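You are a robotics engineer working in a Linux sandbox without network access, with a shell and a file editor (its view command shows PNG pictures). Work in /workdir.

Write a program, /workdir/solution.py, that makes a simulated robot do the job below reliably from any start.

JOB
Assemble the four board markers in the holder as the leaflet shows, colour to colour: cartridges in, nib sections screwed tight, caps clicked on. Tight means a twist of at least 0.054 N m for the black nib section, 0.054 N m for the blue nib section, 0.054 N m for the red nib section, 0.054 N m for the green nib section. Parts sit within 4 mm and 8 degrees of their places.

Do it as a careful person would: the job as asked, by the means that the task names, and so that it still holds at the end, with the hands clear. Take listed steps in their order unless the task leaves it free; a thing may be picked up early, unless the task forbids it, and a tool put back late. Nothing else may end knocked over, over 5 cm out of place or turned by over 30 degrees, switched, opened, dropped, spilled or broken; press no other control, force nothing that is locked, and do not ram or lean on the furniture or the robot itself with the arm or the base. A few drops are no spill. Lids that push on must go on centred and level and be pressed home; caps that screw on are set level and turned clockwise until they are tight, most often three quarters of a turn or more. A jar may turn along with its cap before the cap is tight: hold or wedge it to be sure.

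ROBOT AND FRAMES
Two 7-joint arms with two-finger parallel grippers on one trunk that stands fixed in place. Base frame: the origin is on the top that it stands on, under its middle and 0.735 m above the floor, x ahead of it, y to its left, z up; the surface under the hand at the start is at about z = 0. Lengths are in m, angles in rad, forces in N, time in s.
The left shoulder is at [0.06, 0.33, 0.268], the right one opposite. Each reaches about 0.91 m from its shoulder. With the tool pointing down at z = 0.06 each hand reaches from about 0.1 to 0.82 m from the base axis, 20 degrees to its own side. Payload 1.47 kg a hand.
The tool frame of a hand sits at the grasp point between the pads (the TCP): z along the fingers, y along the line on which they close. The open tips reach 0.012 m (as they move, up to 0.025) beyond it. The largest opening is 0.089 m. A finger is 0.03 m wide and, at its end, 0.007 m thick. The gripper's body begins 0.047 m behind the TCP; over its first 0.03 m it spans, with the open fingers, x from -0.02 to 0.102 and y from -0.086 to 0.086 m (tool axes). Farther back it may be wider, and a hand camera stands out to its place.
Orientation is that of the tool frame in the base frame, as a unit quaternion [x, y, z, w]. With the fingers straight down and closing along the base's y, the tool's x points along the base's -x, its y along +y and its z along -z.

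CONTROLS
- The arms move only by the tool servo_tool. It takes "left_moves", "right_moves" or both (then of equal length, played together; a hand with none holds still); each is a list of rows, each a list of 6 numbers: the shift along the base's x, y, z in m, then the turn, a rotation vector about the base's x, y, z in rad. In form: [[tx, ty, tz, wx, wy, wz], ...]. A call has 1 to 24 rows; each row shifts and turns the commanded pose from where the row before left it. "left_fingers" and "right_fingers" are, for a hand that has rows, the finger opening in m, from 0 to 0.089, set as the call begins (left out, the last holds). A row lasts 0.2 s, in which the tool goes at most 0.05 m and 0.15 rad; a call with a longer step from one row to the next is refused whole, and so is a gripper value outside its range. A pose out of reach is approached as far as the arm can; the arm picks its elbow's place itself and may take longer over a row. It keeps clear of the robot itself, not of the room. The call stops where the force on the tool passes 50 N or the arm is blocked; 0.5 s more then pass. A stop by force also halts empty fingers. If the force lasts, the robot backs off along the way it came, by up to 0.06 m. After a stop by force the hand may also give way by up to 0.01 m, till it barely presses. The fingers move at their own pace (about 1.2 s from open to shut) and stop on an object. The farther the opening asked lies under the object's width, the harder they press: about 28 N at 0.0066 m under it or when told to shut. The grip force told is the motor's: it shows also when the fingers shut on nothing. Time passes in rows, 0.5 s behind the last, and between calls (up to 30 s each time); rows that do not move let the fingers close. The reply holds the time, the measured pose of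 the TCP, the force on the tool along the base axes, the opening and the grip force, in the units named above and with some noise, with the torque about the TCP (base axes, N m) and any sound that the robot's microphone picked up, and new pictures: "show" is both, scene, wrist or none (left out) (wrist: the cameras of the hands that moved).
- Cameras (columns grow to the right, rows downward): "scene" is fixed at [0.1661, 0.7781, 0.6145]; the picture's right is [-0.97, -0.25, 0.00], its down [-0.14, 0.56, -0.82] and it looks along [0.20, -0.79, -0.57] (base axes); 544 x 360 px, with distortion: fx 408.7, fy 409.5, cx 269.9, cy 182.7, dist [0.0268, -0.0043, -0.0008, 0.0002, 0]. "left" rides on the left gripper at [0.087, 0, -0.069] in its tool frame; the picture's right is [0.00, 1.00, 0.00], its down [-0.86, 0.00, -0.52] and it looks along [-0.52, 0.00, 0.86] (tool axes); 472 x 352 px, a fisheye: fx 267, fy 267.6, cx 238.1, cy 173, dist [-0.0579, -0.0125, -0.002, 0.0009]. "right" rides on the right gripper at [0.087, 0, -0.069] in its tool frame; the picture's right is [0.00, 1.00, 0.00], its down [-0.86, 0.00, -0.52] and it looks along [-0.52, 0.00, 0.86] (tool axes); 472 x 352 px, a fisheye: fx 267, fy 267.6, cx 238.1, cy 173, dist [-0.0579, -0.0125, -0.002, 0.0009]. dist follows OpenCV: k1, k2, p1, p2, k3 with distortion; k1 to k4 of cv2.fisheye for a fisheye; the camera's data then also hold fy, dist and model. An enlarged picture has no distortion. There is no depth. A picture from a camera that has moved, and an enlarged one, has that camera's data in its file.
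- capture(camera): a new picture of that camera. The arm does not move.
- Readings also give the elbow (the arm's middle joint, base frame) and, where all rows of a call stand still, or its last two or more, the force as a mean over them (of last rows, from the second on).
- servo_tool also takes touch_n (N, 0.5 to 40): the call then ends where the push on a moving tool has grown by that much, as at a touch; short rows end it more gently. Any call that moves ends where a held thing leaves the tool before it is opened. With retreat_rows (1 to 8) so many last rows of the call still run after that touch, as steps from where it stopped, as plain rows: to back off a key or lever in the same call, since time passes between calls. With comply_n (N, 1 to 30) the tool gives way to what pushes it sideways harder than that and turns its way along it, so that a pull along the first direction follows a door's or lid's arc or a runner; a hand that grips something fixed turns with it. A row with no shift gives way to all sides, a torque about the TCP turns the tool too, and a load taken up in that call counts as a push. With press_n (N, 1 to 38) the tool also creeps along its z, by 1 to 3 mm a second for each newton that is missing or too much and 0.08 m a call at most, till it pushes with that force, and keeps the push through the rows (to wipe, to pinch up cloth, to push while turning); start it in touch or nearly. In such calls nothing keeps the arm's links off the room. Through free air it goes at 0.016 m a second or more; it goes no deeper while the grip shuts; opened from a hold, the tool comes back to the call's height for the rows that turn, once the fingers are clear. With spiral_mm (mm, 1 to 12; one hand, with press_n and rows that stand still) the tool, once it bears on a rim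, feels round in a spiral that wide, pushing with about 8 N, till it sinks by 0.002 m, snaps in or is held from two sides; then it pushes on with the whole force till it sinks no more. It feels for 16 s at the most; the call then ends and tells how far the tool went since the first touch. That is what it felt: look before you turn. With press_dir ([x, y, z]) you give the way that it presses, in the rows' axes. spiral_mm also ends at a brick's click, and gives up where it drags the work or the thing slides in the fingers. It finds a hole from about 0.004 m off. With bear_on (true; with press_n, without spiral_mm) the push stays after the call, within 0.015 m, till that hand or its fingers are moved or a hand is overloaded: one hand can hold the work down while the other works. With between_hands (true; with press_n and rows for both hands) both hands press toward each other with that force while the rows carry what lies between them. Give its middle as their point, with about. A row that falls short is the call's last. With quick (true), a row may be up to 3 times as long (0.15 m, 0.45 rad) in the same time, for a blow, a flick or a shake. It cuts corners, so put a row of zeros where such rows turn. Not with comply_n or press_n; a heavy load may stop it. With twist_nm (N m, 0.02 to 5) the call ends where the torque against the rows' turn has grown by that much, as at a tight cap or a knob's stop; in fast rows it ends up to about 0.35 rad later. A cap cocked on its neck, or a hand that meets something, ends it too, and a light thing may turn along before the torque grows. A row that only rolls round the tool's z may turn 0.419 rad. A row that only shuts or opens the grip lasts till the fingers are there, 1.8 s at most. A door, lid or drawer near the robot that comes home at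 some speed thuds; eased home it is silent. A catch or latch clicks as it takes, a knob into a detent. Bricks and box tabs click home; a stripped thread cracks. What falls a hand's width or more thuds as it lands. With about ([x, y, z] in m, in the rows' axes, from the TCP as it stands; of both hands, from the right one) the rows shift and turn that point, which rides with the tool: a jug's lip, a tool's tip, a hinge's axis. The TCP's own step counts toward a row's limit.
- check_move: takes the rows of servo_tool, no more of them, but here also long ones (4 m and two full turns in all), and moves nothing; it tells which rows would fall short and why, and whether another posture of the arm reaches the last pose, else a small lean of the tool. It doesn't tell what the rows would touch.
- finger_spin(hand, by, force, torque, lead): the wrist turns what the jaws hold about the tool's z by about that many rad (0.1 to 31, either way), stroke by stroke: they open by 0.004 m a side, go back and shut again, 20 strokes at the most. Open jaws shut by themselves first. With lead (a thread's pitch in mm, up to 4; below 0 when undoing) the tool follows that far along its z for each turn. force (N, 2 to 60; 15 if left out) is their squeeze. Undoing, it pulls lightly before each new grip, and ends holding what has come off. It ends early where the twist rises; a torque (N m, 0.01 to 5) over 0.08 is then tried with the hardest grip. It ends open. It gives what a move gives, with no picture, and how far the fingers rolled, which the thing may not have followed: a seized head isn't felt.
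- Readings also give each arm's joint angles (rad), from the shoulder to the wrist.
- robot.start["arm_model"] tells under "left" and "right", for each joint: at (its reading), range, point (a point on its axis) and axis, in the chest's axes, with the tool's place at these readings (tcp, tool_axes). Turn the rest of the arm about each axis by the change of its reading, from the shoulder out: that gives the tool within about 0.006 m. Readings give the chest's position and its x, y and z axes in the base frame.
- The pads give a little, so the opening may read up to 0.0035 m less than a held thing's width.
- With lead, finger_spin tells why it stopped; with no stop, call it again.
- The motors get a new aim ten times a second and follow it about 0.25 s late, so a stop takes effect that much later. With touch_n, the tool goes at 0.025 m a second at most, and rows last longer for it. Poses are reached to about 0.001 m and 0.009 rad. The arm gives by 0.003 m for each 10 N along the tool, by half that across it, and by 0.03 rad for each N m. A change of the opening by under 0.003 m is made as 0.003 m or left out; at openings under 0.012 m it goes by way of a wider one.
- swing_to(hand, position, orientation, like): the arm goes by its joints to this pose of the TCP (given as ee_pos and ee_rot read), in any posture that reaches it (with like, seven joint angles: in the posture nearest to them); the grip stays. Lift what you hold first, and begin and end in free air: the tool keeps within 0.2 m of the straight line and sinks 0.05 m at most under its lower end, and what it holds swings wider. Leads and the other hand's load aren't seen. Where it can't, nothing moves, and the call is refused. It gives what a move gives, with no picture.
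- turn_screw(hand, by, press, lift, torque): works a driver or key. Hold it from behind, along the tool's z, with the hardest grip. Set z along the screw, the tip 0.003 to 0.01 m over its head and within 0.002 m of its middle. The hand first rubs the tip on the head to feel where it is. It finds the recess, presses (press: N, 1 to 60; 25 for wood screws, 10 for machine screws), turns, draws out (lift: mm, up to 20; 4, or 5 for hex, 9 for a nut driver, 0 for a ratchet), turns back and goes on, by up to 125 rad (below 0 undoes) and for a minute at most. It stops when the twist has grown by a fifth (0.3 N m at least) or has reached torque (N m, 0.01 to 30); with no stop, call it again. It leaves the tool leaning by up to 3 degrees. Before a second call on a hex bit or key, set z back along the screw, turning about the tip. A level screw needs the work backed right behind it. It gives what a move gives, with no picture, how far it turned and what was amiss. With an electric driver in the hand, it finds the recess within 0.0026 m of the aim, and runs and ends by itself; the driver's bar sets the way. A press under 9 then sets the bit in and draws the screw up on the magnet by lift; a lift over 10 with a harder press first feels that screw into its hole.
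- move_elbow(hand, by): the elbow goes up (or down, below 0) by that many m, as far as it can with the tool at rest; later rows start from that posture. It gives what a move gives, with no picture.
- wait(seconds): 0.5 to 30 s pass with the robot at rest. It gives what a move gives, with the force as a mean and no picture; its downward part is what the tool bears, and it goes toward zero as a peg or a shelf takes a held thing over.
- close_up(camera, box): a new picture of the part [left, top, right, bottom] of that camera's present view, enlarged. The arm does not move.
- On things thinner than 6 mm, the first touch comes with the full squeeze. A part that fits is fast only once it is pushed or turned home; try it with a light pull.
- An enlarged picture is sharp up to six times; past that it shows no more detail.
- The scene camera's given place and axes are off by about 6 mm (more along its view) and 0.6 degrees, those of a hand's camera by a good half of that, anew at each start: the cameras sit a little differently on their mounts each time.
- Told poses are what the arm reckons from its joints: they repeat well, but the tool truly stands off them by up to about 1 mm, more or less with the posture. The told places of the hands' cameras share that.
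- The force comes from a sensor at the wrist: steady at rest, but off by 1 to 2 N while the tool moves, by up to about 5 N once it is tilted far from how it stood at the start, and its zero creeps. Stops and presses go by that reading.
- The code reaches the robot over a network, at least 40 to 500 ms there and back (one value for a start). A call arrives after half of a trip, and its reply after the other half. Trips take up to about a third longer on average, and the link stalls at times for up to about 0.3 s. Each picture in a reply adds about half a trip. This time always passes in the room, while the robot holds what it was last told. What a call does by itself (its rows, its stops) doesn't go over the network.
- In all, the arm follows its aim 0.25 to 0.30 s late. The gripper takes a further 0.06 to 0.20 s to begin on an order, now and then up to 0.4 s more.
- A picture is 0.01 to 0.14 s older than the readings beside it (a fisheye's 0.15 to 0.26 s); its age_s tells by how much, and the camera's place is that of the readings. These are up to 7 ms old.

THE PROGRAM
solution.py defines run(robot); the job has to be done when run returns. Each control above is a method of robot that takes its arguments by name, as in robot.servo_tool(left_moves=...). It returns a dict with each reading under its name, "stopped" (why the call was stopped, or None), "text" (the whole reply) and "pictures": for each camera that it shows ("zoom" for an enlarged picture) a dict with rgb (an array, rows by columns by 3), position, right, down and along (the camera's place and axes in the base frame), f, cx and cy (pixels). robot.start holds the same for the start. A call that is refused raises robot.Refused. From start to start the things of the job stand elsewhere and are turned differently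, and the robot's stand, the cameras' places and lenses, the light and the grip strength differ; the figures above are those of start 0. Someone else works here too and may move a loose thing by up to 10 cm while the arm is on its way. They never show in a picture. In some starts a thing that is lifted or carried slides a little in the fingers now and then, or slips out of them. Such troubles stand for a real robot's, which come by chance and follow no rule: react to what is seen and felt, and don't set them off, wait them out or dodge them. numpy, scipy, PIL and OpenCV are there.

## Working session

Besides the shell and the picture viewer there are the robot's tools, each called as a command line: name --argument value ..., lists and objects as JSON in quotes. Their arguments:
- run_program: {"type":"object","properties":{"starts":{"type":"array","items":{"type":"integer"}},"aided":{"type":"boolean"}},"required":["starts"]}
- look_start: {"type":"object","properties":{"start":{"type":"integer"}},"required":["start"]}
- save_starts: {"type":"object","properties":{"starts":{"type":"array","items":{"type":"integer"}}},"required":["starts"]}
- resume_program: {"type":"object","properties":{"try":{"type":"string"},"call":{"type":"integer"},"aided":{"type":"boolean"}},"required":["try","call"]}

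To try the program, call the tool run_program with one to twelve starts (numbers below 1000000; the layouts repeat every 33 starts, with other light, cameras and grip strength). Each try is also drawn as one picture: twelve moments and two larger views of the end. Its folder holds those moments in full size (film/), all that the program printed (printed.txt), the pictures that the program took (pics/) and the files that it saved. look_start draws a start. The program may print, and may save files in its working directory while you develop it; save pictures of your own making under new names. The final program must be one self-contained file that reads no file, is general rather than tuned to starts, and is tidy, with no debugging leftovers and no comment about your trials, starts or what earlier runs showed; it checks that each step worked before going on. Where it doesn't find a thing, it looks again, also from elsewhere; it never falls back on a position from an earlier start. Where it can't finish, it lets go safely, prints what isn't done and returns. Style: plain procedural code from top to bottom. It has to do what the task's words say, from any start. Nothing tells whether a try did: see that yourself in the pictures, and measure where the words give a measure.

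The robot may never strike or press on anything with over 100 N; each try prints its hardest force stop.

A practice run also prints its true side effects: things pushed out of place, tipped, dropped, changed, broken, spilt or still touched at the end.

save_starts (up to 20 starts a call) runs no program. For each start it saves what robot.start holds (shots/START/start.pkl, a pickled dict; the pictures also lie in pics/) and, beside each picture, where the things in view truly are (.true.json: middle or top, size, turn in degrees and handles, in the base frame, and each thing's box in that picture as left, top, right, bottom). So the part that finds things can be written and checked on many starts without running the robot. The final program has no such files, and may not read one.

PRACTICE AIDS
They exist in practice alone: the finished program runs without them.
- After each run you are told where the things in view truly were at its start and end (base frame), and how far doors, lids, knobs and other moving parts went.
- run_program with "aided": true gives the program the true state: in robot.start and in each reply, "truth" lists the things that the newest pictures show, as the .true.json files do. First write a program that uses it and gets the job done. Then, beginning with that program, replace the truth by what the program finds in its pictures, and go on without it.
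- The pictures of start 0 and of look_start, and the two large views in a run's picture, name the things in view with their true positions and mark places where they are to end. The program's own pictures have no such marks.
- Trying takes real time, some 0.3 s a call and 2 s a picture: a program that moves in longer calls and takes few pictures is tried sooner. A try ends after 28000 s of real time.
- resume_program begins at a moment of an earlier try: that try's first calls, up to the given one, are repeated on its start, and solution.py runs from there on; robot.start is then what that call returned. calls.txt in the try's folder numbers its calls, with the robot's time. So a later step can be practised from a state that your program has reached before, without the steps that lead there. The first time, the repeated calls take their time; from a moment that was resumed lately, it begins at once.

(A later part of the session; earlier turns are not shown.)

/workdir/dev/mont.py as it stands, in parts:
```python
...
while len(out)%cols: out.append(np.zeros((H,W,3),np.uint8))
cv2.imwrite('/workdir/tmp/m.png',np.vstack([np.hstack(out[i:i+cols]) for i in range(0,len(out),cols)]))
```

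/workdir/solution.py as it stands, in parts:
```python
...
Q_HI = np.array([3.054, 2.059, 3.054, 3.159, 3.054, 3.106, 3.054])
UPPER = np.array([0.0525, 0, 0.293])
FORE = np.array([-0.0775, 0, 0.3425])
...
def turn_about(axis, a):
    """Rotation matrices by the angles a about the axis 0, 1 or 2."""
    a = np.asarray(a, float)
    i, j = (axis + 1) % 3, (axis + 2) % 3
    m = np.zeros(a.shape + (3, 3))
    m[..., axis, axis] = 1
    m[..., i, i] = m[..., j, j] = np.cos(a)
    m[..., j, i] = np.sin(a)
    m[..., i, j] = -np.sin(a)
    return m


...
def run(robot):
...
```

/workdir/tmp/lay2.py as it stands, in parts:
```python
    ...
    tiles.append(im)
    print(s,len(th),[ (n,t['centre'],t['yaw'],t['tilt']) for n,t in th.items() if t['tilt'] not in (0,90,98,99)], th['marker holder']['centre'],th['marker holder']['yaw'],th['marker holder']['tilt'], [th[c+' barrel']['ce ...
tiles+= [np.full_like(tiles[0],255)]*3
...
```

```bash
mkdir -p /workdir/src && cd /workdir && cat > dev/build.sh <<'E'
#!/bin/bash
# dev/build.sh [extra files]: src/*.py (+ extras, appended) -> solution.py
cd /workdir; python3 - "$@" <<'P'
import sys,glob
parts=[open(f).read().strip('\n') for f in sorted(glob.glob('src/*.py'))+sys.argv[1:]]
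open('solution.py','w').write('\n\n\n'.join(parts)+'\n')
P
python3 -c "import ast;ast.parse(open('/workdir/solution.py').read())"
E
chmod +x dev/build.sh
cat > src/00_head.py <<'E'
"""Assembles four refillable board markers in their holder.

One arm works at a time while the other is parked. Everything is found with the hand cameras, which are first
calibrated on their own fingers. Lengths are in m, angles in rad, forces in N, all in the base frame.
"""
import itertools

import cv2
import numpy as np
from scipy import ndimage
from scipy.spatial.transform import Rotation

HANDS = ('left', 'right')
COLOURS = ('black', 'blue', 'red', 'green')
KINDS = ('barrel', 'cartridge', 'nib', 'cap')
UP = np.array([0.0, 0.0, 1.0])

# What is known of the robot and the scene; run() fills it.
world = {}
E
cat > src/10_kin.py <<'E'
# ---------------------------------------------------------------- geometry and arm kinematics
SHOULDER = {'left': np.array([0.06, 0.33, 0.268]), 'right': np.array([0.06, -0.33, 0.268])}
SIGN = {'left': np.array([-1, 1, -1, 1, -1, 1, -1.0]), 'right': np.ones(7)}
Q_LO = np.array([-3.0, -1.9, -3.0, 0.5, -3.0, -1.3, -2.9])
Q_HI = np.array([3.0, 1.9, 3.0, 3.1, 3.0, 3.0, 2.9])
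UPPER = np.array([0.0525, 0, 0.293])
FORE = np.array([-0.0775, 0, 0.3425])
WRIST = np.array([-0.076, 0, 0.247])
TOOL0 = np.diag([-1.0, -1.0, 1.0])


def unit(v):
    v = np.asarray(v, float)
    return v / np.maximum(np.linalg.norm(v, axis=-1, keepdims=True), 1e-12)


def heading(azimuth):
    return np.array([np.cos(azimuth), np.sin(azimuth), 0.0])


def frame(z, x):
    """Axes (as columns) with the given z, and x as near as it can be to the given one."""
    z = unit(z)
    y = np.cross(z, x)
    y = unit(y if np.linalg.norm(y) > 1e-6 else np.cross(z, np.roll(x, 1)))
    return np.column_stack([np.cross(y, z), y, z])


def turn_about(axis, a):
    """Rotation matrices by the angles a about the axis 0, 1 or 2."""
    a = np.asarray(a, float)
    i, j = (axis + 1) % 3, (axis + 2) % 3
    m = np.zeros(a.shape + (3, 3))
    m[..., axis, axis] = 1
    m[..., i, i] = m[..., j, j] = np.cos(a)
    m[..., j, i] = np.sin(a)
    m[..., i, j] = -np.sin(a)
    return m


def turn_between(a, b):
    """The shortest rotation that takes the direction a to b."""
    axis = np.cross(a, b)
    return Rotation.from_rotvec(unit(axis) * np.arctan2(np.linalg.norm(axis), np.dot(a, b))).as_matrix()


def angle_between(a, b):
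    return np.arccos(np.clip((unit(a) * unit(b)).sum(-1), -1, 1))


def forward(hand, q):
    """Elbow, wrist, tool pose and joint axes for the postures q (n by 7)."""
    q = np.atleast_2d(q) * SIGN[hand]
    links = [turn_about(2, q[:, 0])]
    for i in range(1, 7):
        links.append(links[-1] @ turn_about(2 - i % 2, q[:, i]))
    elbow = SHOULDER[hand] + links[2] @ UPPER
    wrist = elbow + links[3] @ FORE
    return dict(elbow=elbow, forearm=elbow + links[3] @ (FORE * [1, 0, 0.25]), wrist=wrist,
                p=wrist + links[5] @ WRIST, R=links[6] @ TOOL0,
                axes=np.stack([m[:, :, 2 - i % 2] * SIGN[hand][i] for i, m in enumerate(links)], 1))


def inverse(hand, p, R):
    """Postures within the joints' ranges that reach the pose, for a range of angles of the last joint."""
    q7 = np.linspace(-2.8, 2.8, 81)
    r6 = R @ TOOL0 @ turn_about(2, -q7)
    w = p - r6 @ WRIST - SHOULDER[hand]
    la, lb = np.linalg.norm(UPPER), np.linalg.norm(FORE)
    c = ((w * w).sum(1) - la * la - lb * lb) / (2 * la * lb)
    q4 = np.arccos(np.clip(c, -1, 1)) + np.arctan2(UPPER[0], UPPER[2]) - np.arctan2(FORE[0], FORE[2])
    r4 = turn_about(1, q4)
    v = unit(UPPER + r4 @ FORE)
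    side = np.cross([0, 1.0, 0], v)
    n, y6 = unit(w), r6[:, :, 1]
    ny = (n * y6).sum(1)
    e1 = y6 - n * ny[:, None]
    k = -(r4[:, :, 2] * v).sum(1) * ny / ((r4[:, :, 2] * side).sum(1) * np.linalg.norm(e1, axis=1) + 1e-12)
    ok = (np.abs(c) < 1) & (np.abs(k) < 1)
    q7, r6, q4, r4, v, side, n, e1, k = (a[ok] for a in (q7, r6, q4, r4, v, side, n, unit(e1), k))
    found = []
    for s in (1, -1):
        e = k[:, None] * e1 + s * np.sqrt(1 - k * k)[:, None] * np.cross(n, e1)
        r3 = np.stack([n, e, np.cross(n, e)], 2) @ np.stack([v, side, np.cross(v, side)], 1)
        m = np.swapaxes(r3 @ r4, 1, 2) @ r6
        q5 = np.arctan2(-m[:, 0, 1], m[:, 1, 1])
        q6 = np.arctan2(-m[:, 2, 0], m[:, 2, 2])
        for t in (1, -1):
            q1 = np.arctan2(t * r3[:, 1, 2], t * r3[:, 0, 2])
            q2 = t * np.arccos(np.clip(r3[:, 2, 2], -1, 1))
            q3 = np.arctan2(t * r3[:, 2, 1], -t * r3[:, 2, 0])
            found.append(np.stack([q1, q2, q3, q4, q5, q6, q7], 1))
    q = np.concatenate(found) * SIGN[hand]
    return q[in_range(q)]


def in_range(q):
    return ((q > Q_LO) & (q < Q_HI)).all(-1)


def slide(hand, q, shift):
    """The postures that a straight shift of the tool leads through from each of q, and whether it gets there."""
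    start = forward(hand, q)
    count = int(np.linalg.norm(shift) / 0.02) + 1
    way = []
    for i in range(1, count + 1):
        goal = start['p'] + np.asarray(shift) * i / count
        for _ in range(2):
            f = forward(hand, q)
            pivots = np.stack([np.broadcast_to(SHOULDER[hand], goal.shape)] * 3
                              + [f['elbow'], f['wrist'], f['wrist'], f['p']], 1)
            jacobian = np.concatenate([np.cross(f['axes'], f['p'][:, None] - pivots), f['axes']], 2)
            error = np.c_[goal - f['p'], 0.5 * np.cross(f['R'], start['R'], axis=1).sum(2)]
            normal = np.swapaxes(jacobian, 1, 2) @ jacobian + 1e-3 * np.eye(6)
            q = q + (jacobian @ np.linalg.solve(normal, error[:, :, None]))[:, :, 0]
        way.append(q)
    arrived = np.linalg.norm(forward(hand, q)['p'] - goal, axis=1) < 0.0005
    return np.array(way), arrived & in_range(np.array(way)).all(0)


def strain(hand, q):
    """How awkward the postures are: near a joint's limit, elbow low, or links twisted."""
    margin = np.minimum(q - Q_LO, Q_HI - q)
    return (4 * (np.maximum(0, 0.6 - margin) ** 2).sum(1) + 3 * (0.57 - forward(hand, q)['elbow'][:, 2])
            + 0.25 * np.abs(q[:, 2]) + 0.1 * np.abs(q[:, 4]))
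E
cat > src/20_shapes.py <<'E'
# ---------------------------------------------------------------- shapes and clearance
# A part's pose is the middle of its lower end ('base') and the direction from there to its upper end ('axis').
# body: cylinders (from, to, radius) along the axis; profile: (place, radius) of its coloured stretch;
# grip: where on the axis the pads begin; seat: the height of its base over the holder's foot once it is set in.
SHAPES = {
    'barrel': dict(body=[(0, 0.093, 0.0098)], profile=[(0, 0.0098), (0.063, 0.0098)], grip=0.060, seat=0.006),
    'cartridge': dict(body=[(0, 0.103, 0.0058)], profile=[(0, 0.0058), (0.083, 0.0058)], grip=0.086, seat=0.010),
    'nib': dict(body=[(0, 0.0182, 0.0098), (0.0182, 0.031, 0.0083), (0.031, 0.046, 0.005)],
                profile=[(0, 0.0098), (0.0182, 0.0098), (0.0183, 0.0083), (0.027, 0.0083), (0.038, 0.0042),
                         (0.0381, 0.0025), (0.042, 0.0025), (0.046, 0.001)], grip=0.001, seat=0.097),
    'cap': dict(body=[(0, 0.038, 0.0108)], profile=[(0, 0.0108), (0.036, 0.0101), (0.038, 0.009)],
                grip=0.004, seat=0.111),
}
HOLDER_HALF = np.array([0.105, 0.032, 0.016])
HOLE_PLACES = (-0.075, -0.025, 0.025, 0.075)
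BOARD_HALF = np.array([0.17, 0.26, 0.004])
BOARD_TOP = 0.008
FULLY_OPEN = 0.089
FAR = 0.03


def length_of(kind):
    return SHAPES[kind]['body'][-1][1]


def radius_of(kind):
    return SHAPES[kind]['body'][0][2]


def middle_of(part):
    return part['base'] + part['axis'] * length_of(part['kind']) / 2


def fingertip(opening):
    """How far the finger tips reach beyond the TCP."""
    return np.interp(opening, [0.02, 0.03, 0.04, 0.06, 0.089], [0.0255, 0.0251, 0.0243, 0.0212, 0.012])


def gripper_balls(opening):
    """The gripper and the last link as rows of (x, y, z, radius) in the tool frame."""
    tip, inner = fingertip(opening), opening / 2
    knuckle = min(inner + 0.032, 0.068)
    side = [(x, inner + y, tip, 0) for x in np.linspace(-0.015, 0.015, 7) for y in (0, 0.0065)]
    side += [(x, inner + 0.0033, tip - 0.005, 0.0035) for x in np.linspace(-0.012, 0.012, 5)]
    side += [(x, inner + 0.007, tip - z, 0.0075) for x in (-0.009, 0, 0.009) for z in (0.015, 0.025, 0.035)]
    side += [(0, inner + 0.014, tip - 0.05, 0.017), (0, knuckle, tip - 0.067, 0.02), (0, knuckle - 0.012, -0.065, 0.023),
             (0, 0.028, -0.066, 0.026), (0, 0.022, -0.095, 0.035)]
    middle = [(0, 0, -0.066, 0.026), (0, 0, -0.13, 0.054), (0, 0, -0.18, 0.056), (0, 0, -0.24, 0.06),
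              (-0.038, 0, -0.086, 0.027), (-0.038, 0, -0.103, 0.027),
              (0.087, 0, -0.077, 0.03), (0.06, 0, -0.1, 0.022)]
    side = np.array(side)
    return np.vstack([side, side * [1, -1, 1, 1], middle])


def part_balls(part):
    """A part as rows of (x, y, z, radius), in the frame that its pose is given in."""
    return np.array([[*(part['base'] + part['axis'] * s), r] for a, b, r in SHAPES[part['kind']]['body']
                     for s in np.linspace(a + min(r, b - a) / 2, b - min(r, b - a) / 2, int((b - a) / 0.01) + 1)])


def box(middle, axes, half):
    return np.array(middle, float), axes, np.array(half, float), 0.0, False


def rod(a, b, radius, round_ends):
    a, b = np.array(a, float), np.array(b, float)
    core = 0.0 if round_ends else radius
    half = np.array([core, core, np.linalg.norm(b - a) / 2])
    return (a + b) / 2, frame(b - a, [1, 0, 0]), half, radius - core, not round_ends


def part_solids(part):
    return [rod(part['base'] + part['axis'] * a, part['base'] + part['axis'] * b, r, False)
            for a, b, r in SHAPES[part['kind']]['body']]


def holder_solid():
    holder = world['holder']
    return box(holder['top'] - UP * HOLDER_HALF[2], holder['axes'], HOLDER_HALF)


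def room_solids():
    """The table and, placed by the racks, the board, the leaflets behind it and the work beside it."""
    solids = [box([0, 0, -0.5], np.eye(3), [2, 2, 0.5])]
    if 'board' not in world:
        return solids + [box([0.85, 0, 0], np.eye(3), [0.4, 2, 0.27]), box([0.6, 0, 0], np.eye(3), [0.6, 2, 0.16])]
    middle, axes = world['board']
    lean = turn_about(1, 0.555)
    for place, turn, half in (([0, 0, 0.004], np.eye(3), BOARD_HALF),
                              ([0.12, 0.125, 0.016], np.eye(3), [0.02, 0.1, 0.008]),
                              ([0.12, -0.125, 0.016], np.eye(3), [0.02, 0.1, 0.008]),
                              ([0.18, -0.33, 0] + lean @ [0.1, 0, 0.11], lean, [0.1, 0.56, 0.2]),
                              ([0.05, -0.6, 0], np.eye(3), [0.24, 0.305, 0.08])):
        solids.append(box(middle + axes @ place, axes @ turn, half))
    return solids


def robot_solids(hand, other_posture):
    """The robot's stand and the arm that is not this hand's."""
    other = HANDS[hand == 'left']
    f = {name: value[0] for name, value in forward(other, other_posture).items()}
    z = f['R'][:, 2]
    solids = [rod(SHOULDER[h] * [1, 1, 0], SHOULDER[h] + [0, 0, 0.06], 0.07, False) for h in HANDS]
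    return solids + [rod([0, 0, 0], [0, 0, 0.09], 0.05, False), box([-0.015, 0, 0.105], np.eye(3), [0.08, 0.05, 0.02]),
                     rod([-0.02, 0, 0.12], [-0.16, 0, 0.62], 0.04, True), rod([-0.14, 0, 0.65], [-0.12, 0, 0.8], 0.09, True),
                     rod(SHOULDER[other], f['elbow'], 0.1, True), rod(f['elbow'], f['wrist'], 0.11, True),
                     rod(f['p'] - 0.04 * z, f['p'] - 0.22 * z, 0.12, True)]


def scene_solids(hand, without=None, parts=None):
    """Everything that the hand must keep clear of while the other arm is parked."""
    solids = room_solids() + robot_solids(hand, world['parked'])
    if 'holder' in world:
        solids.append(holder_solid())
    for name, part in (world['parts'] if parts is None else parts).items():
        if name != without:
            solids += part_solids(part)
    return solids


def gap_to(solids, centres, radii):
    """The least distance, up to FAR, from each set of balls (the last but one axis of centres) to the solids."""
    flat = centres.reshape(-1, 3)
    r = np.broadcast_to(radii, centres.shape[:-1]).ravel()
    gap = np.full(len(flat), FAR)
    low, high = flat.T - r - FAR, flat.T + r + FAR
    for middle, axes, half, rounding, is_cylinder in solids:
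        extent = np.abs(axes) @ half + rounding
        near = np.flatnonzero(((low < (middle + extent)[:, None]) & (high > (middle - extent)[:, None])).all(0))
        if len(near):
            d = (flat[near] - middle) @ axes
            if is_cylinder:
                d[:, 0], d[:, 1] = np.hypot(d[:, 0], d[:, 1]), 0
            d = np.abs(d) - half
            distance = np.linalg.norm(np.maximum(d, 0), axis=1) + np.minimum(d.max(1), 0)
            gap[near] = np.minimum(gap[near], distance - rounding - r[near])
    return gap.reshape(centres.shape[:-1]).min(-1)


def placed(balls, p, R):
    """The centres of balls that ride with the tool, for one or many of its poses."""
    return balls[:, :3] @ np.swapaxes(R, -1, -2) + p[..., None, :]


def arm_gap(hand, q, balls, solids):
    """The clearance of the arm and of what rides with its tool, from the solids and from the arm itself."""
    f = forward(hand, q)
    tool = placed(balls, f['p'], f['R'])
    along = np.linspace(0, 1, 5)[:, None]
    arm = np.concatenate([f['elbow'][:, None], f['forearm'][:, None] * (1 - along) + f['wrist'][:, None] * along], 1)
    gap = np.minimum(gap_to(solids, tool, balls[:, 3]), gap_to(solids, arm, [0.085, 0.08, 0.065, 0.065, 0.07, 0.08]))
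    upper = SHOULDER[hand] * (1 - along) + f['elbow'][:, None] * along
    big = balls[:, 3] > 0.015
    front = big & (balls[:, 2] > -0.12)
    for own, radius, which in ((upper, 0.07, big), (arm[:, 1:5], 0.055, front)):
        apart = np.linalg.norm(tool[:, which, None] - own[:, None], axis=3) - balls[which, 3, None] - radius
        gap = np.minimum(gap, apart.min((1, 2)))
    return gap
E
cat > src/30_motion.py <<'E'
# ---------------------------------------------------------------- moving
PARKED = np.array([-0.9, -0.7, 0, 2.2, 0, 1.64, 0])


def command(name, **arguments):
    world['reading'] = getattr(world['robot'], name)(**arguments)
    return world['reading']


def reading(hand, name):
    return np.array(world['reading'][hand + '_' + name], float)


def tool_pose(hand):
    return reading(hand, 'ee_pos'), Rotation.from_quat(reading(hand, 'ee_rot')).as_matrix()


def servo(hand, shift=(0, 0, 0), turn=(0, 0, 0), step=0.02, turn_step=0.1, rows=1, opening=None, **options):
    """Moves the tool straight in even rows, and tells why it was stopped, if it was."""
    count = int(max(rows, np.ceil(np.linalg.norm(shift) / step), np.ceil(np.linalg.norm(turn) / turn_step)))
    row = (np.r_[shift, turn] / count).tolist()
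    if opening is not None:
        options[hand + '_fingers'] = float(opening)
    for done in range(0, count, 24):
        stopped = command('servo_tool', **{hand + '_moves': [row] * min(24, count - done)}, **options)['stopped']
        if stopped:
            return stopped
    return None


def servo_to(hand, p, R, **options):
    here, axes = tool_pose(hand)
    return servo(hand, p - here, Rotation.from_matrix(R @ axes.T).as_rotvec(), **options)


def settle_at(hand, p, R):
    """Brings the tool to a pose nearby, and tells whether it got there."""
    for _ in range(3):
        servo_to(hand, p, R)
        if np.linalg.norm(tool_pose(hand)[0] - p) < 0.0007:
            break
    here, axes = tool_pose(hand)
    return np.linalg.norm(here - p) < 0.003 and np.abs(axes - R).max() < 0.04


def set_fingers(hand, opening):
    servo(hand, opening=opening)


def reach(hand, p, R, solids, legs, near):
    """The best posture at a pose, from which the tool can also go straight along each leg (shift, balls).

    Returns its cost and the postures at the ends of the legs, or None.
    """
    q = inverse(hand, p, R)
    cost = strain(hand, q) + 0.15 * np.linalg.norm(q - near, axis=1)
    order = np.argsort(cost)
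    for group in (order[:1], order[2:120:6]):
        ends = []
        for shift, balls in legs:
            if len(group):
                way, ok = slide(hand, q[group], shift)
                ok &= (arm_gap(hand, way.reshape(-1, 7), balls, solids).reshape(way.shape[:2]) > 0).all(0)
                group, ends = group[ok], [end[ok] for end in ends + [way[-1]]]
        if len(group):
            return cost[group[0]], [end[0] for end in ends]
    return None


def way_is_free(hand, corners, balls, solids, margin):
    """Whether the straight joint moves between the corners keep the margin, or what their two ends have of it."""
    at_ends = arm_gap(hand, corners[[0, -1]], balls, solids) - 0.003
    for step in (0.25, 0.03):
        q = np.vstack([np.linspace(a, b, int(np.abs(b - a).max() / step) + 2) for a, b in zip(corners, corners[1:])])
        away = np.linalg.norm(q[:, None] - corners[[0, -1]], axis=2)
        needed = np.minimum(margin, (at_ends + 0.03 * away).min(1))
        if not (in_range(corners[1:]).all() and (arm_gap(hand, q, balls, solids) >= needed).all()):
            return False
    return True


def free_ways(hand, start, goal, balls, solids):
    """Yields free ways as lists of corner postures, the shorter ones first."""
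    if way_is_free(hand, np.array([start, goal]), balls, solids, 0.015):
        yield [start, goal]
    for spread in (0.15, 0.3, 0.5, 0.8, 1.1):
        share = np.sort(world['chance'].uniform(0, 1, (120, 2, 1)), 1)
        aside = world['chance'].normal(0, spread, (120, 1, 7)) + world['chance'].normal(0, spread / 3, (120, 2, 7))
        ways = np.concatenate([np.tile(start, (120, 1, 1)), start + share * (goal - start) + aside,
                               np.tile(goal, (120, 1, 1))], 1)
        tools = forward(hand, ways.reshape(-1, 7))['p'].reshape(120, 4, 3)
        length = (np.linalg.norm(np.diff(ways, axis=1), axis=2) + 4 * np.linalg.norm(np.diff(tools, axis=1), axis=2)).sum(1)
        for way in ways[np.argsort(length)]:
            if way_is_free(hand, way, balls, solids, 0.015):
                yield list(way)


def swing_along(hand, way, carrying):
    """Follows a way in swings that are short enough to keep to it, and that tip a load only a little each."""
    for a, b in zip(way, way[1:]):
        up = forward(hand, np.linspace(a, b, 9))['R'][:, 2]
        tipping = angle_between(up[:-1], up[1:]).max() * 8 if carrying else 0
        for q in np.linspace(a, b, int(max(np.abs(b - a).max() / 1.2, tipping / 0.5)) + 2)[1:]:
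            f = forward(hand, q)
            stopped = command('swing_to', hand=hand, position=f['p'][0].tolist(), like=q.tolist(),
                              orientation=Rotation.from_matrix(f['R'][0]).as_quat().tolist())['stopped']
            if stopped:
                return False
    return True


def travel(hand, goal, load=None, solids=None):
    """Takes the arm through free air to a posture, with a load (its pose in the tool frame) or without."""
    balls = gripper_balls(reading(hand, 'grip_width'))
    if load:
        balls = np.vstack([balls, part_balls(load)])
    solids = solids or scene_solids(hand)
    for attempt in range(4):
        ways = free_ways(hand, reading(hand, 'joint angles'), goal, balls, solids)
        way = next(itertools.islice(ways, attempt, None), None)
        if way is None:
            return False
        try:
            return swing_along(hand, way, bool(load))
        except world['robot'].Refused:
            continue
    return False


def park(hand):
    """Takes an arm out of the way, minding the other one where it really is."""
    if np.abs(reading(hand, 'joint angles') - PARKED).max() < 0.25:
        return True
    other = reading(HANDS[hand == 'left'], 'joint angles')
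    return travel(hand, PARKED, solids=scene_solids(hand) + robot_solids(hand, other))


def take_turn(hand):
    return park(HANDS[hand == 'left'])
E
sed -i "s/robot_solids(hand, world\['parked'\])/robot_solids(hand, PARKED)/" src/20_shapes.py
python3 - <<'E'
import re
s=open('/workdir/src/30_motion.py').read()
s=s.replace("PARKED = np.array([-0.9, -0.7, 0, 2.2, 0, 1.64, 0])\n\n\n","")
open('/workdir/src/30_motion.py','w').write(s)
s=open('/workdir/src/10_kin.py').read()
s=s.replace("UPPER = np","PARKED = np.array([-0.9, -0.7, 0, 2.2, 0, 1.64, 0])\nUPPER = np",1)
open('/workdir/src/10_kin.py','w').write(s)
E
cat > dev/lib.py <<'E'
import glob,pickle,json,time,sys,os
for _f in sorted(glob.glob('/workdir/src/*.py')): exec(compile(open(_f).read(),_f,'exec'))
np.set_printoptions(precision=4,suppress=True,linewidth=180)
E
cat > tmp/a.py <<'E'
exec(open('/workdir/dev/lib.py').read())
for h in HANDS:
    f=forward(h,PARKED); print(f['p'],f['elbow'],f['wrist'],f['R'][0][:,2])
s=pickle.load(open('shots/0/start.pkl','rb'))
for h in HANDS:
    q=np.array(s[h+'_joint angles']); f=forward(h,q); print(f['p'],s[h+'_ee_pos'])
    Q=inverse(h,f['p'][0],f['R'][0]); g=forward(h,Q); print(len(Q),np.abs(g['p']-f['p']).max(),np.abs(g['R']-f['R']).max())
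    t=time.time(); w,ok=slide(h,Q,[0,0,-0.1]); print(ok.mean(),time.time()-t)
    world['parts']={}
    t=time.time(); print(arm_gap(h,Q,gripper_balls(0.089),scene_solids(h)).round(2)[::20],time.time()-t,len(gripper_balls(0.03)))
E
python3 tmp/a.py
```

```text
[[0.2241 0.5368 0.3806]] [[-0.0324  0.2136  0.5259]] [[0.1766 0.4769 0.6275]] [ 0.001   0.0012 -1.    ]
[[ 0.2241 -0.5368  0.3806]] [[-0.0324 -0.2136  0.5259]] [[ 0.1766 -0.4769  0.6275]] [ 0.001  -0.0012 -1.    ]
[[0.3495 0.3034 0.3392]] [0.3497, 0.3034, 0.3393]
102 1.2417844530432376e-13 5.64012270047598e-13
0.5686274509803921 0.0049707889556884766
[ 0.03 -0.01  0.03  0.03  0.    0.03] 0.005829811096191406 74
[[ 0.4895 -0.0296  0.3019]] [0.4892, -0.0292, 0.3019]
44 1.4954704141700859e-13 8.109108003140353e-13
0.6363636363636364 0.003434896469116211
[-0.03  0.02  0.02] 0.0030596256256103516 74
```

```bash
cd /workdir && cat > src/40_look.py <<'E'
# ---------------------------------------------------------------- taking pictures
def read_lens(hand):
    """The hand camera's data, with its place and axes in the tool frame."""
    picture = world['robot'].start['pictures'][hand]
    p, R = tool_pose(hand)
    axes = np.column_stack([picture['right'], picture['down'], picture['along']])
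    return dict(eye=(picture['position'] - p) @ R, axes=R.T @ axes, error=np.zeros(3), dist=picture['dist'],
                f=np.array([picture['f'], picture['fy']]), centre=np.array([picture['cx'], picture['cy']]),
                size=np.array(picture['rgb'].shape[1::-1]))


def close_up(hand, point, radius):
    """An enlarged picture of the ball round a point, as a view: the picture with its camera's true place."""
    lens = world['lens'][hand]
    p, R = tool_pose(hand)
    ray = ((point - p) @ R - lens['eye'] - lens['error']) @ lens['axes']
    off = angle_between(ray, [0, 0, 1])
    pixel = lens['centre'] + lens['f'] * unit(ray[:2]) * off * (1 + lens['dist'] @ off ** np.array([2, 4, 6, 8]))
    half = np.clip(lens['f'][0] * np.arctan2(radius, np.linalg.norm(ray)), 38, 150)
    pixel = np.clip(pixel, half, lens['size'] - half)
    reply = world['robot'].close_up(camera=hand, box=np.r_[pixel - half, pixel + half].round().astype(int).tolist())
    picture = reply['pictures']['zoom']
    return dict(rgb=picture['rgb'], eye=picture['position'] + R @ lens['error'], f=picture['f'],
                axes=np.column_stack([picture['right'], picture['down'], picture['along']]),
                centre=np.array([picture['cx'], picture['cy']]), hand=hand, p=p, R=R,
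                opening=reading(hand, 'grip_width'), posture=reading(hand, 'joint angles'))


def viewpoints(hand, point, distance, count):
    """Postures from which the camera sees the point clear of the fingers, from directions as unlike as can be."""
    lens = world['lens'][hand]
    sight = frame(lens['axes'] @ [0, -0.25, 0.97], [1, 0, 0])
    solids, balls = scene_solids(hand), gripper_balls(FULLY_OPEN)
    stand = robot_solids(hand, PARKED)
    near = reading(hand, 'joint angles')
    options = []
    for slant, azimuth in itertools.product((0.25, 0.5), np.arange(12) * np.pi / 6):
        back = np.cos(slant) * UP + np.sin(slant) * heading(azimuth)
        if gap_to(stand, point + np.linspace(0.05, distance, 12)[:, None] * back, 0.0) < 0.01:
            continue
        rolls = [frame(-back, heading(roll)) @ sight.T for roll in np.arange(6) * np.pi / 3]
        q = np.vstack([inverse(hand, point + distance * back - R @ lens['eye'], R) for R in rolls])
        cost = strain(hand, q) + 0.15 * np.linalg.norm(q - near, axis=1)
        best = np.argsort(cost)[:60:4]
        best = best[(arm_gap(hand, q[best], balls, solids) > 0.015) & (cost[best] < 2.5)] if len(best) else best
        if len(best):
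            options.append((back, q[best[0]], cost[best[0]]))
    if len(options) < count:
        return []
    backs, costs = np.array([o[0] for o in options]), np.array([o[2] for o in options])
    sets = np.array(list(itertools.combinations(range(len(options)), count)))
    apart = angle_between(backs[:, None], backs)[sets[:, :, None], sets[:, None]] + 9 * np.eye(count)
    return [options[i][1] for i in sets[np.argmax(apart.min((1, 2)) - 0.1 * costs[sets].mean(1))]]


def look_round(point, distance=0.47, radius=0.2):
    """Views of the table round a point from three sides."""
    for hand in HANDS:
        postures = viewpoints(hand, point, distance, 3)
        if postures and take_turn(hand):
            views = []
            while postures:
                here = reading(hand, 'joint angles')
                postures.sort(key=lambda q: -np.abs(q - here).max())
                if travel(hand, postures.pop()):
                    views.append(close_up(hand, point, radius))
            return views
    return []
E
cat > dev/collect.py <<'E'
def run(robot):
    import pickle, time
    t0 = time.time()
    world.update(robot=robot, reading=robot.start, parts={}, chance=np.random.default_rng(0))
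    world['lens'] = {hand: read_lens(hand) for hand in HANDS}
    truth = {t['name']: t for t in robot.start['truth']}
    for hand in HANDS:
        servo(hand, UP * max(0.001, 0.34 - tool_pose(hand)[0][2]), step=0.04)
    fingers = []
    def tips(hand):
        for w in (0.05, 0.089):
            set_fingers(hand, w); set_fingers(hand, w)
            p, R = tool_pose(hand)
            for s in (-1, 1):
                fingers.append(close_up(hand, p + R @ [0.008, s * (w / 2 + 0.005), fingertip(w) - 0.008], 0.016))
    tips('right')
    ok = park('right')
    views = []
    for y, x in ((-0.03, 0.44), (-0.03, 0.16), (0.25, 0.16), (0.25, 0.44), (0.53, 0.44), (0.53, 0.16)):
        v = look_round(np.array([x, y, 0.02]))
        views += v
        if len(v) < 3 or v[0]['hand'] != 'left': print('cell', x, y, [w['hand'] for w in v])
        truth.update({t['name']: t for t in world['reading'].get('truth', [])})
        if (y, x) == (0.25, 0.44): tips('left')
    pickle.dump(dict(views=views, fingers=fingers, truth=truth, lens=world['lens']), open('data.pkl', 'wb'))
    print(ok, len(views), len(truth), 'real', round(time.time() - t0))
E
dev/build.sh dev/collect.py
```

```text
(no output)
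```

run_program --starts '[0]' --aided true

```text
start 0: the program ran to its end; ended at 90 s after 74 calls; force stops 0; side effects: none; picture: runs/027_start0/film.png
truly, at the start (base frame, m): marker holder middle [0.345, -0.037, 0.024], turned -171.0 degrees; black barrel middle [0.487, 0.215, 0.055], turned -90.0 degrees; black ink cartridge middle [0.487, 0.015, 0.06], turned -90.0 degrees; blue barrel middle [0.487, 0.315, 0.055], turned -90.0 degrees; blue ink cartridge middle [0.487, -0.085, 0.06], turned -90.0 degrees; red barrel middle [0.487, 0.165, 0.055], turned -90.0 degrees; red ink cartridge middle [0.487, 0.065, 0.06], turned -90.0 degrees; green barrel middle [0.487, 0.265, 0.055], turned -90.0 degrees; green ink cartridge middle [0.487, -0.035, 0.06], turned -90.0 degrees; black nib section middle [0.23, 0.109, 0.017], turned -118.0 degrees; black marker cap middle [0.422, -0.141, 0.019], turned -150.0 degrees; blue nib section middle [0.429, 0.143, 0.017], turned -126.0 degrees; blue marker cap middle [0.328, 0.322, 0.019], turned -140.0 degrees; red nib section middle [0.178, 0.093, 0.009], turned 35.0 degrees; red marker cap middle [0.289, 0.123, 0.019], turned -175.0 degrees; green nib section middle [0.274, 0.338, 0.017], turned 179.0 degrees
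truly, at the end (base frame, m): marker holder middle [0.345, -0.037, 0.024], turned -171.0 degrees; black barrel middle [0.487, 0.215, 0.055], turned -90.0 degrees; black ink cartridge middle [0.487, 0.015, 0.06], turned -90.0 degrees; blue barrel middle [0.487, 0.315, 0.055], turned -90.0 degrees; blue ink cartridge middle [0.487, -0.085, 0.06], turned -90.0 degrees; red barrel middle [0.487, 0.165, 0.055], turned -90.0 degrees; red ink cartridge middle [0.487, 0.065, 0.06], turned -90.0 degrees; green barrel middle [0.487, 0.265, 0.055], turned -90.0 degrees; green ink cartridge middle [0.487, -0.035, 0.06], turned -90.0 degrees; black nib section middle [0.23, 0.109, 0.017], turned -118.0 degrees; black marker cap middle [0.422, -0.141, 0.019], turned -150.0 degrees; blue nib section middle [0.429, 0.143, 0.017], turned -126.0 degrees; blue marker cap middle [0.328, 0.322, 0.019], turned -140.0 degrees; red nib section middle [0.178, 0.093, 0.009], turned 35.0 degrees; red marker cap middle [0.289, 0.123, 0.019], turned -175.0 degrees; green nib section middle [0.274, 0.338, 0.017], turned 179.0 degrees
True 18 16 real 49
```

```bash
cd /workdir && cat > dev/sheet.py <<'E'
import cv2,numpy as np
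def sheet(ims,cols,size=None,out='/workdir/tmp/m.png',labels=None):
    ims=[np.ascontiguousarray(i[:,:,::-1] if i.ndim==3 else np.dstack([i]*3)).astype(np.uint8) for i in ims]
    if size: ims=[cv2.resize(i,(size,int(size*i.shape[0]/i.shape[1])),interpolation=cv2.INTER_AREA) for i in ims]
    H=max(i.shape[0] for i in ims); W=max(i.shape[1] for i in ims); o=[]
    for k,i in enumerate(ims):
        c=np.zeros((H,W,3),np.uint8); c[:i.shape[0],:i.shape[1]]=i
        if labels: cv2.putText(c,str(labels[k]),(3,12),0,.4,(0,255,255),1)
        o.append(c)
    while len(o)%cols: o.append(np.zeros((H,W,3),np.uint8))
    cv2.imwrite(out,np.vstack([np.hstack(o[i:i+cols]) for i in range(0,len(o),cols)]))
E
echo "exec(open('/workdir/dev/sheet.py').read())" >> dev/lib.py
python3 - <<'E'
exec(open('/workdir/dev/lib.py').read())
d=pickle.load(open('runs/027_start0/data.pkl','rb'))
sheet([v['rgb'] for v in d['views']+d['fingers'][2:]],6,270)
print([(round(v['f']),v['rgb'].shape) for v in d['views'][:2]+d['fingers'][:4]]); print([v['opening'] for v in d['fingers']])
E
cut -d' ' -f2- runs/027_start0/calls.txt | awk '{print $3}' | sort | uniq -c
```

```text
[(438, (472, 472, 3)), (440, (472, 472, 3)), (1415, (472, 472, 3)), (1410, (472, 472, 3)), (1118, (472, 472, 3)), (1113, (472, 472, 3))]
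[array(0.0501), array(0.0501), array(0.0888), array(0.0888), array(0.0501), array(0.0501), array(0.0888), array(0.0888)]
     26 close_up
     10 servo_tool
     38 swing_to
```

View /workdir/tmp/m.png

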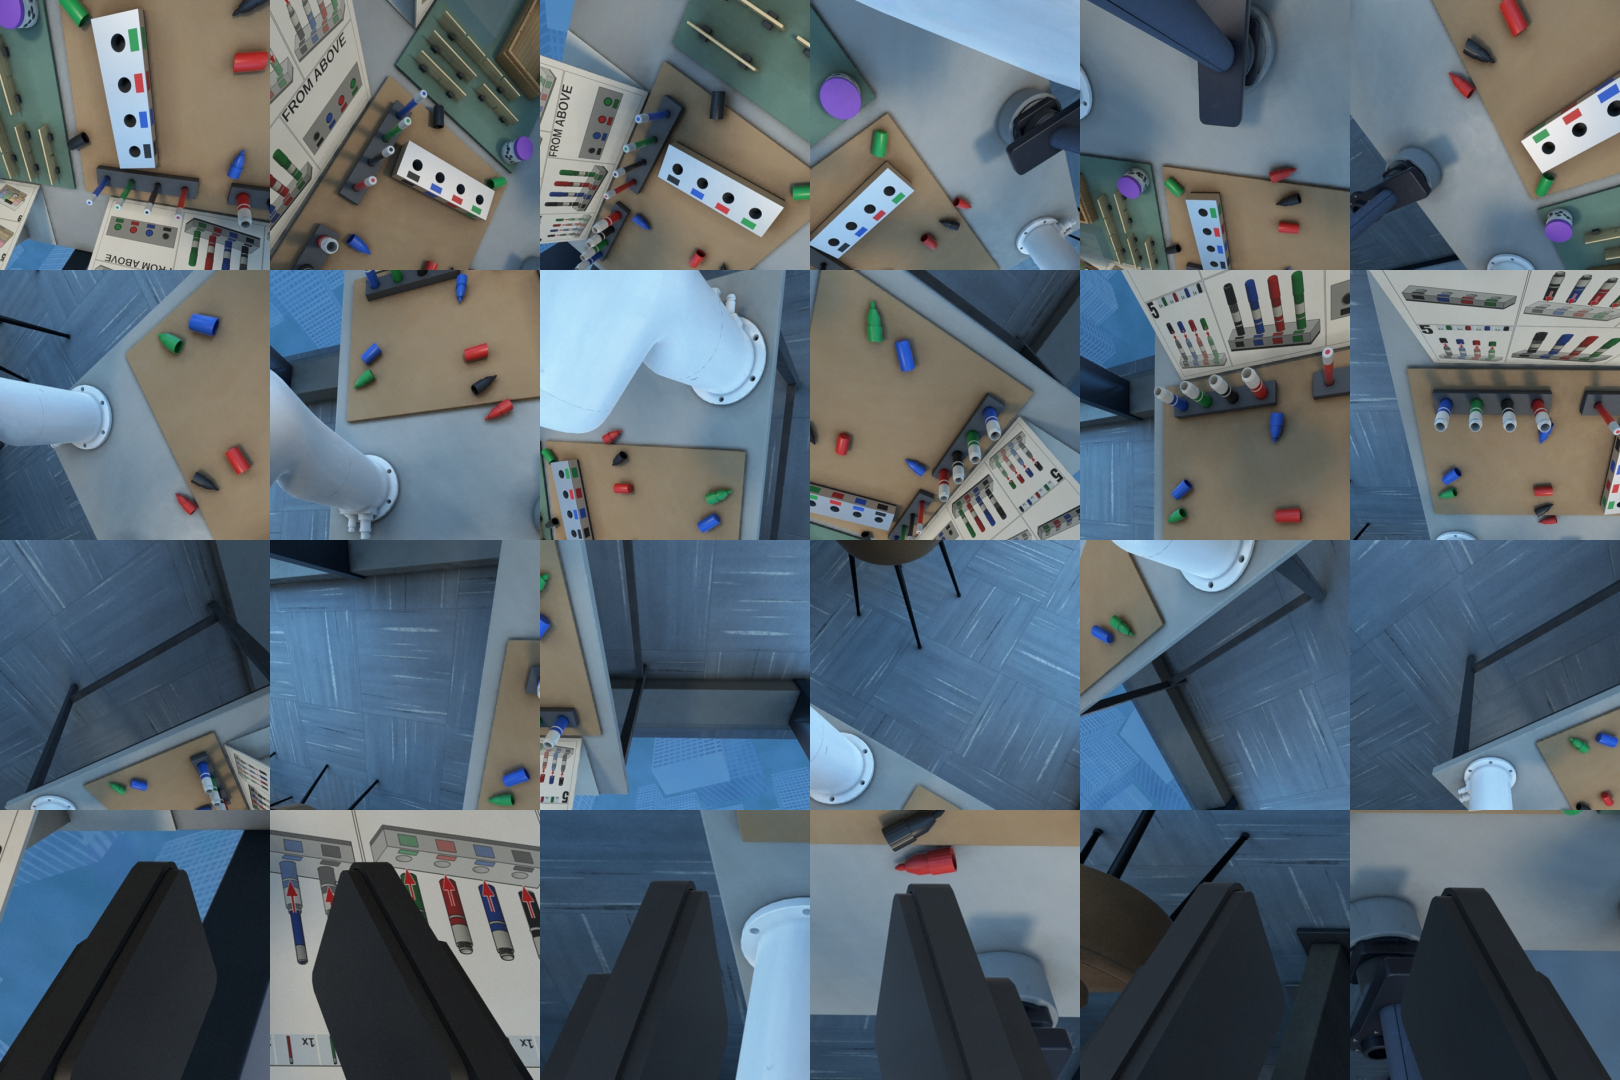

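```bash
cd /workdir && python3 - <<'E'
s=open('src/40_look.py').read()
s=s.replace('''def viewpoints(hand, point, distance, count):
    """Postures from which the camera sees the point clear of the fingers, from directions as unlike as can be."""
    lens = world['lens'][hand]
    sight = frame(lens['axes'] @ [0, -0.25, 0.97], [1, 0, 0])''','''def viewpoints(hand, point, distance, count, below_middle=-0.25):
    """Postures from which the camera sees the point, from directions as unlike as can be.

    The point lies by the given angle below the picture's middle; unless told otherwise, clear of the fingers.
    """
    lens = world['lens'][hand]
    sight = frame(lens['axes'] @ [0, np.sin(below_middle), np.cos(below_middle)], [1, 0, 0])''')
s=s.replace("radius=0.2)","radius=0.18)")
open('src/40_look.py','w').write(s)
s=open('dev/collect.py').read()
a=s.index("    def tips(hand):"); b=s.index("    views = []")
s=s[:a]+'''    ok = []
    for hand in ('right', 'left'):
        ok.append(take_turn(hand))
        qs = viewpoints(hand, np.array([0.3, SHOULDER[hand][1] * 0.35, 0]), 0.45, 2, 0.12)
        set_fingers(hand, 0.05)
        for q in qs:
            ok.append(travel(hand, q))
            p, R = tool_pose(hand)
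            fingers.append(close_up(hand, p + R @ [0.01, 0, 0.015], 0.04))
        set_fingers(hand, 0.089)
'''+s[b:]
s=s.replace("        if (y, x) == (0.25, 0.44): tips('left')\n","")
s=s.replace("print(ok,","print(all(ok), len(fingers),")
open('dev/collect.py','w').write(s)
E
dev/build.sh dev/collect.py
```

```text
(no output)
```

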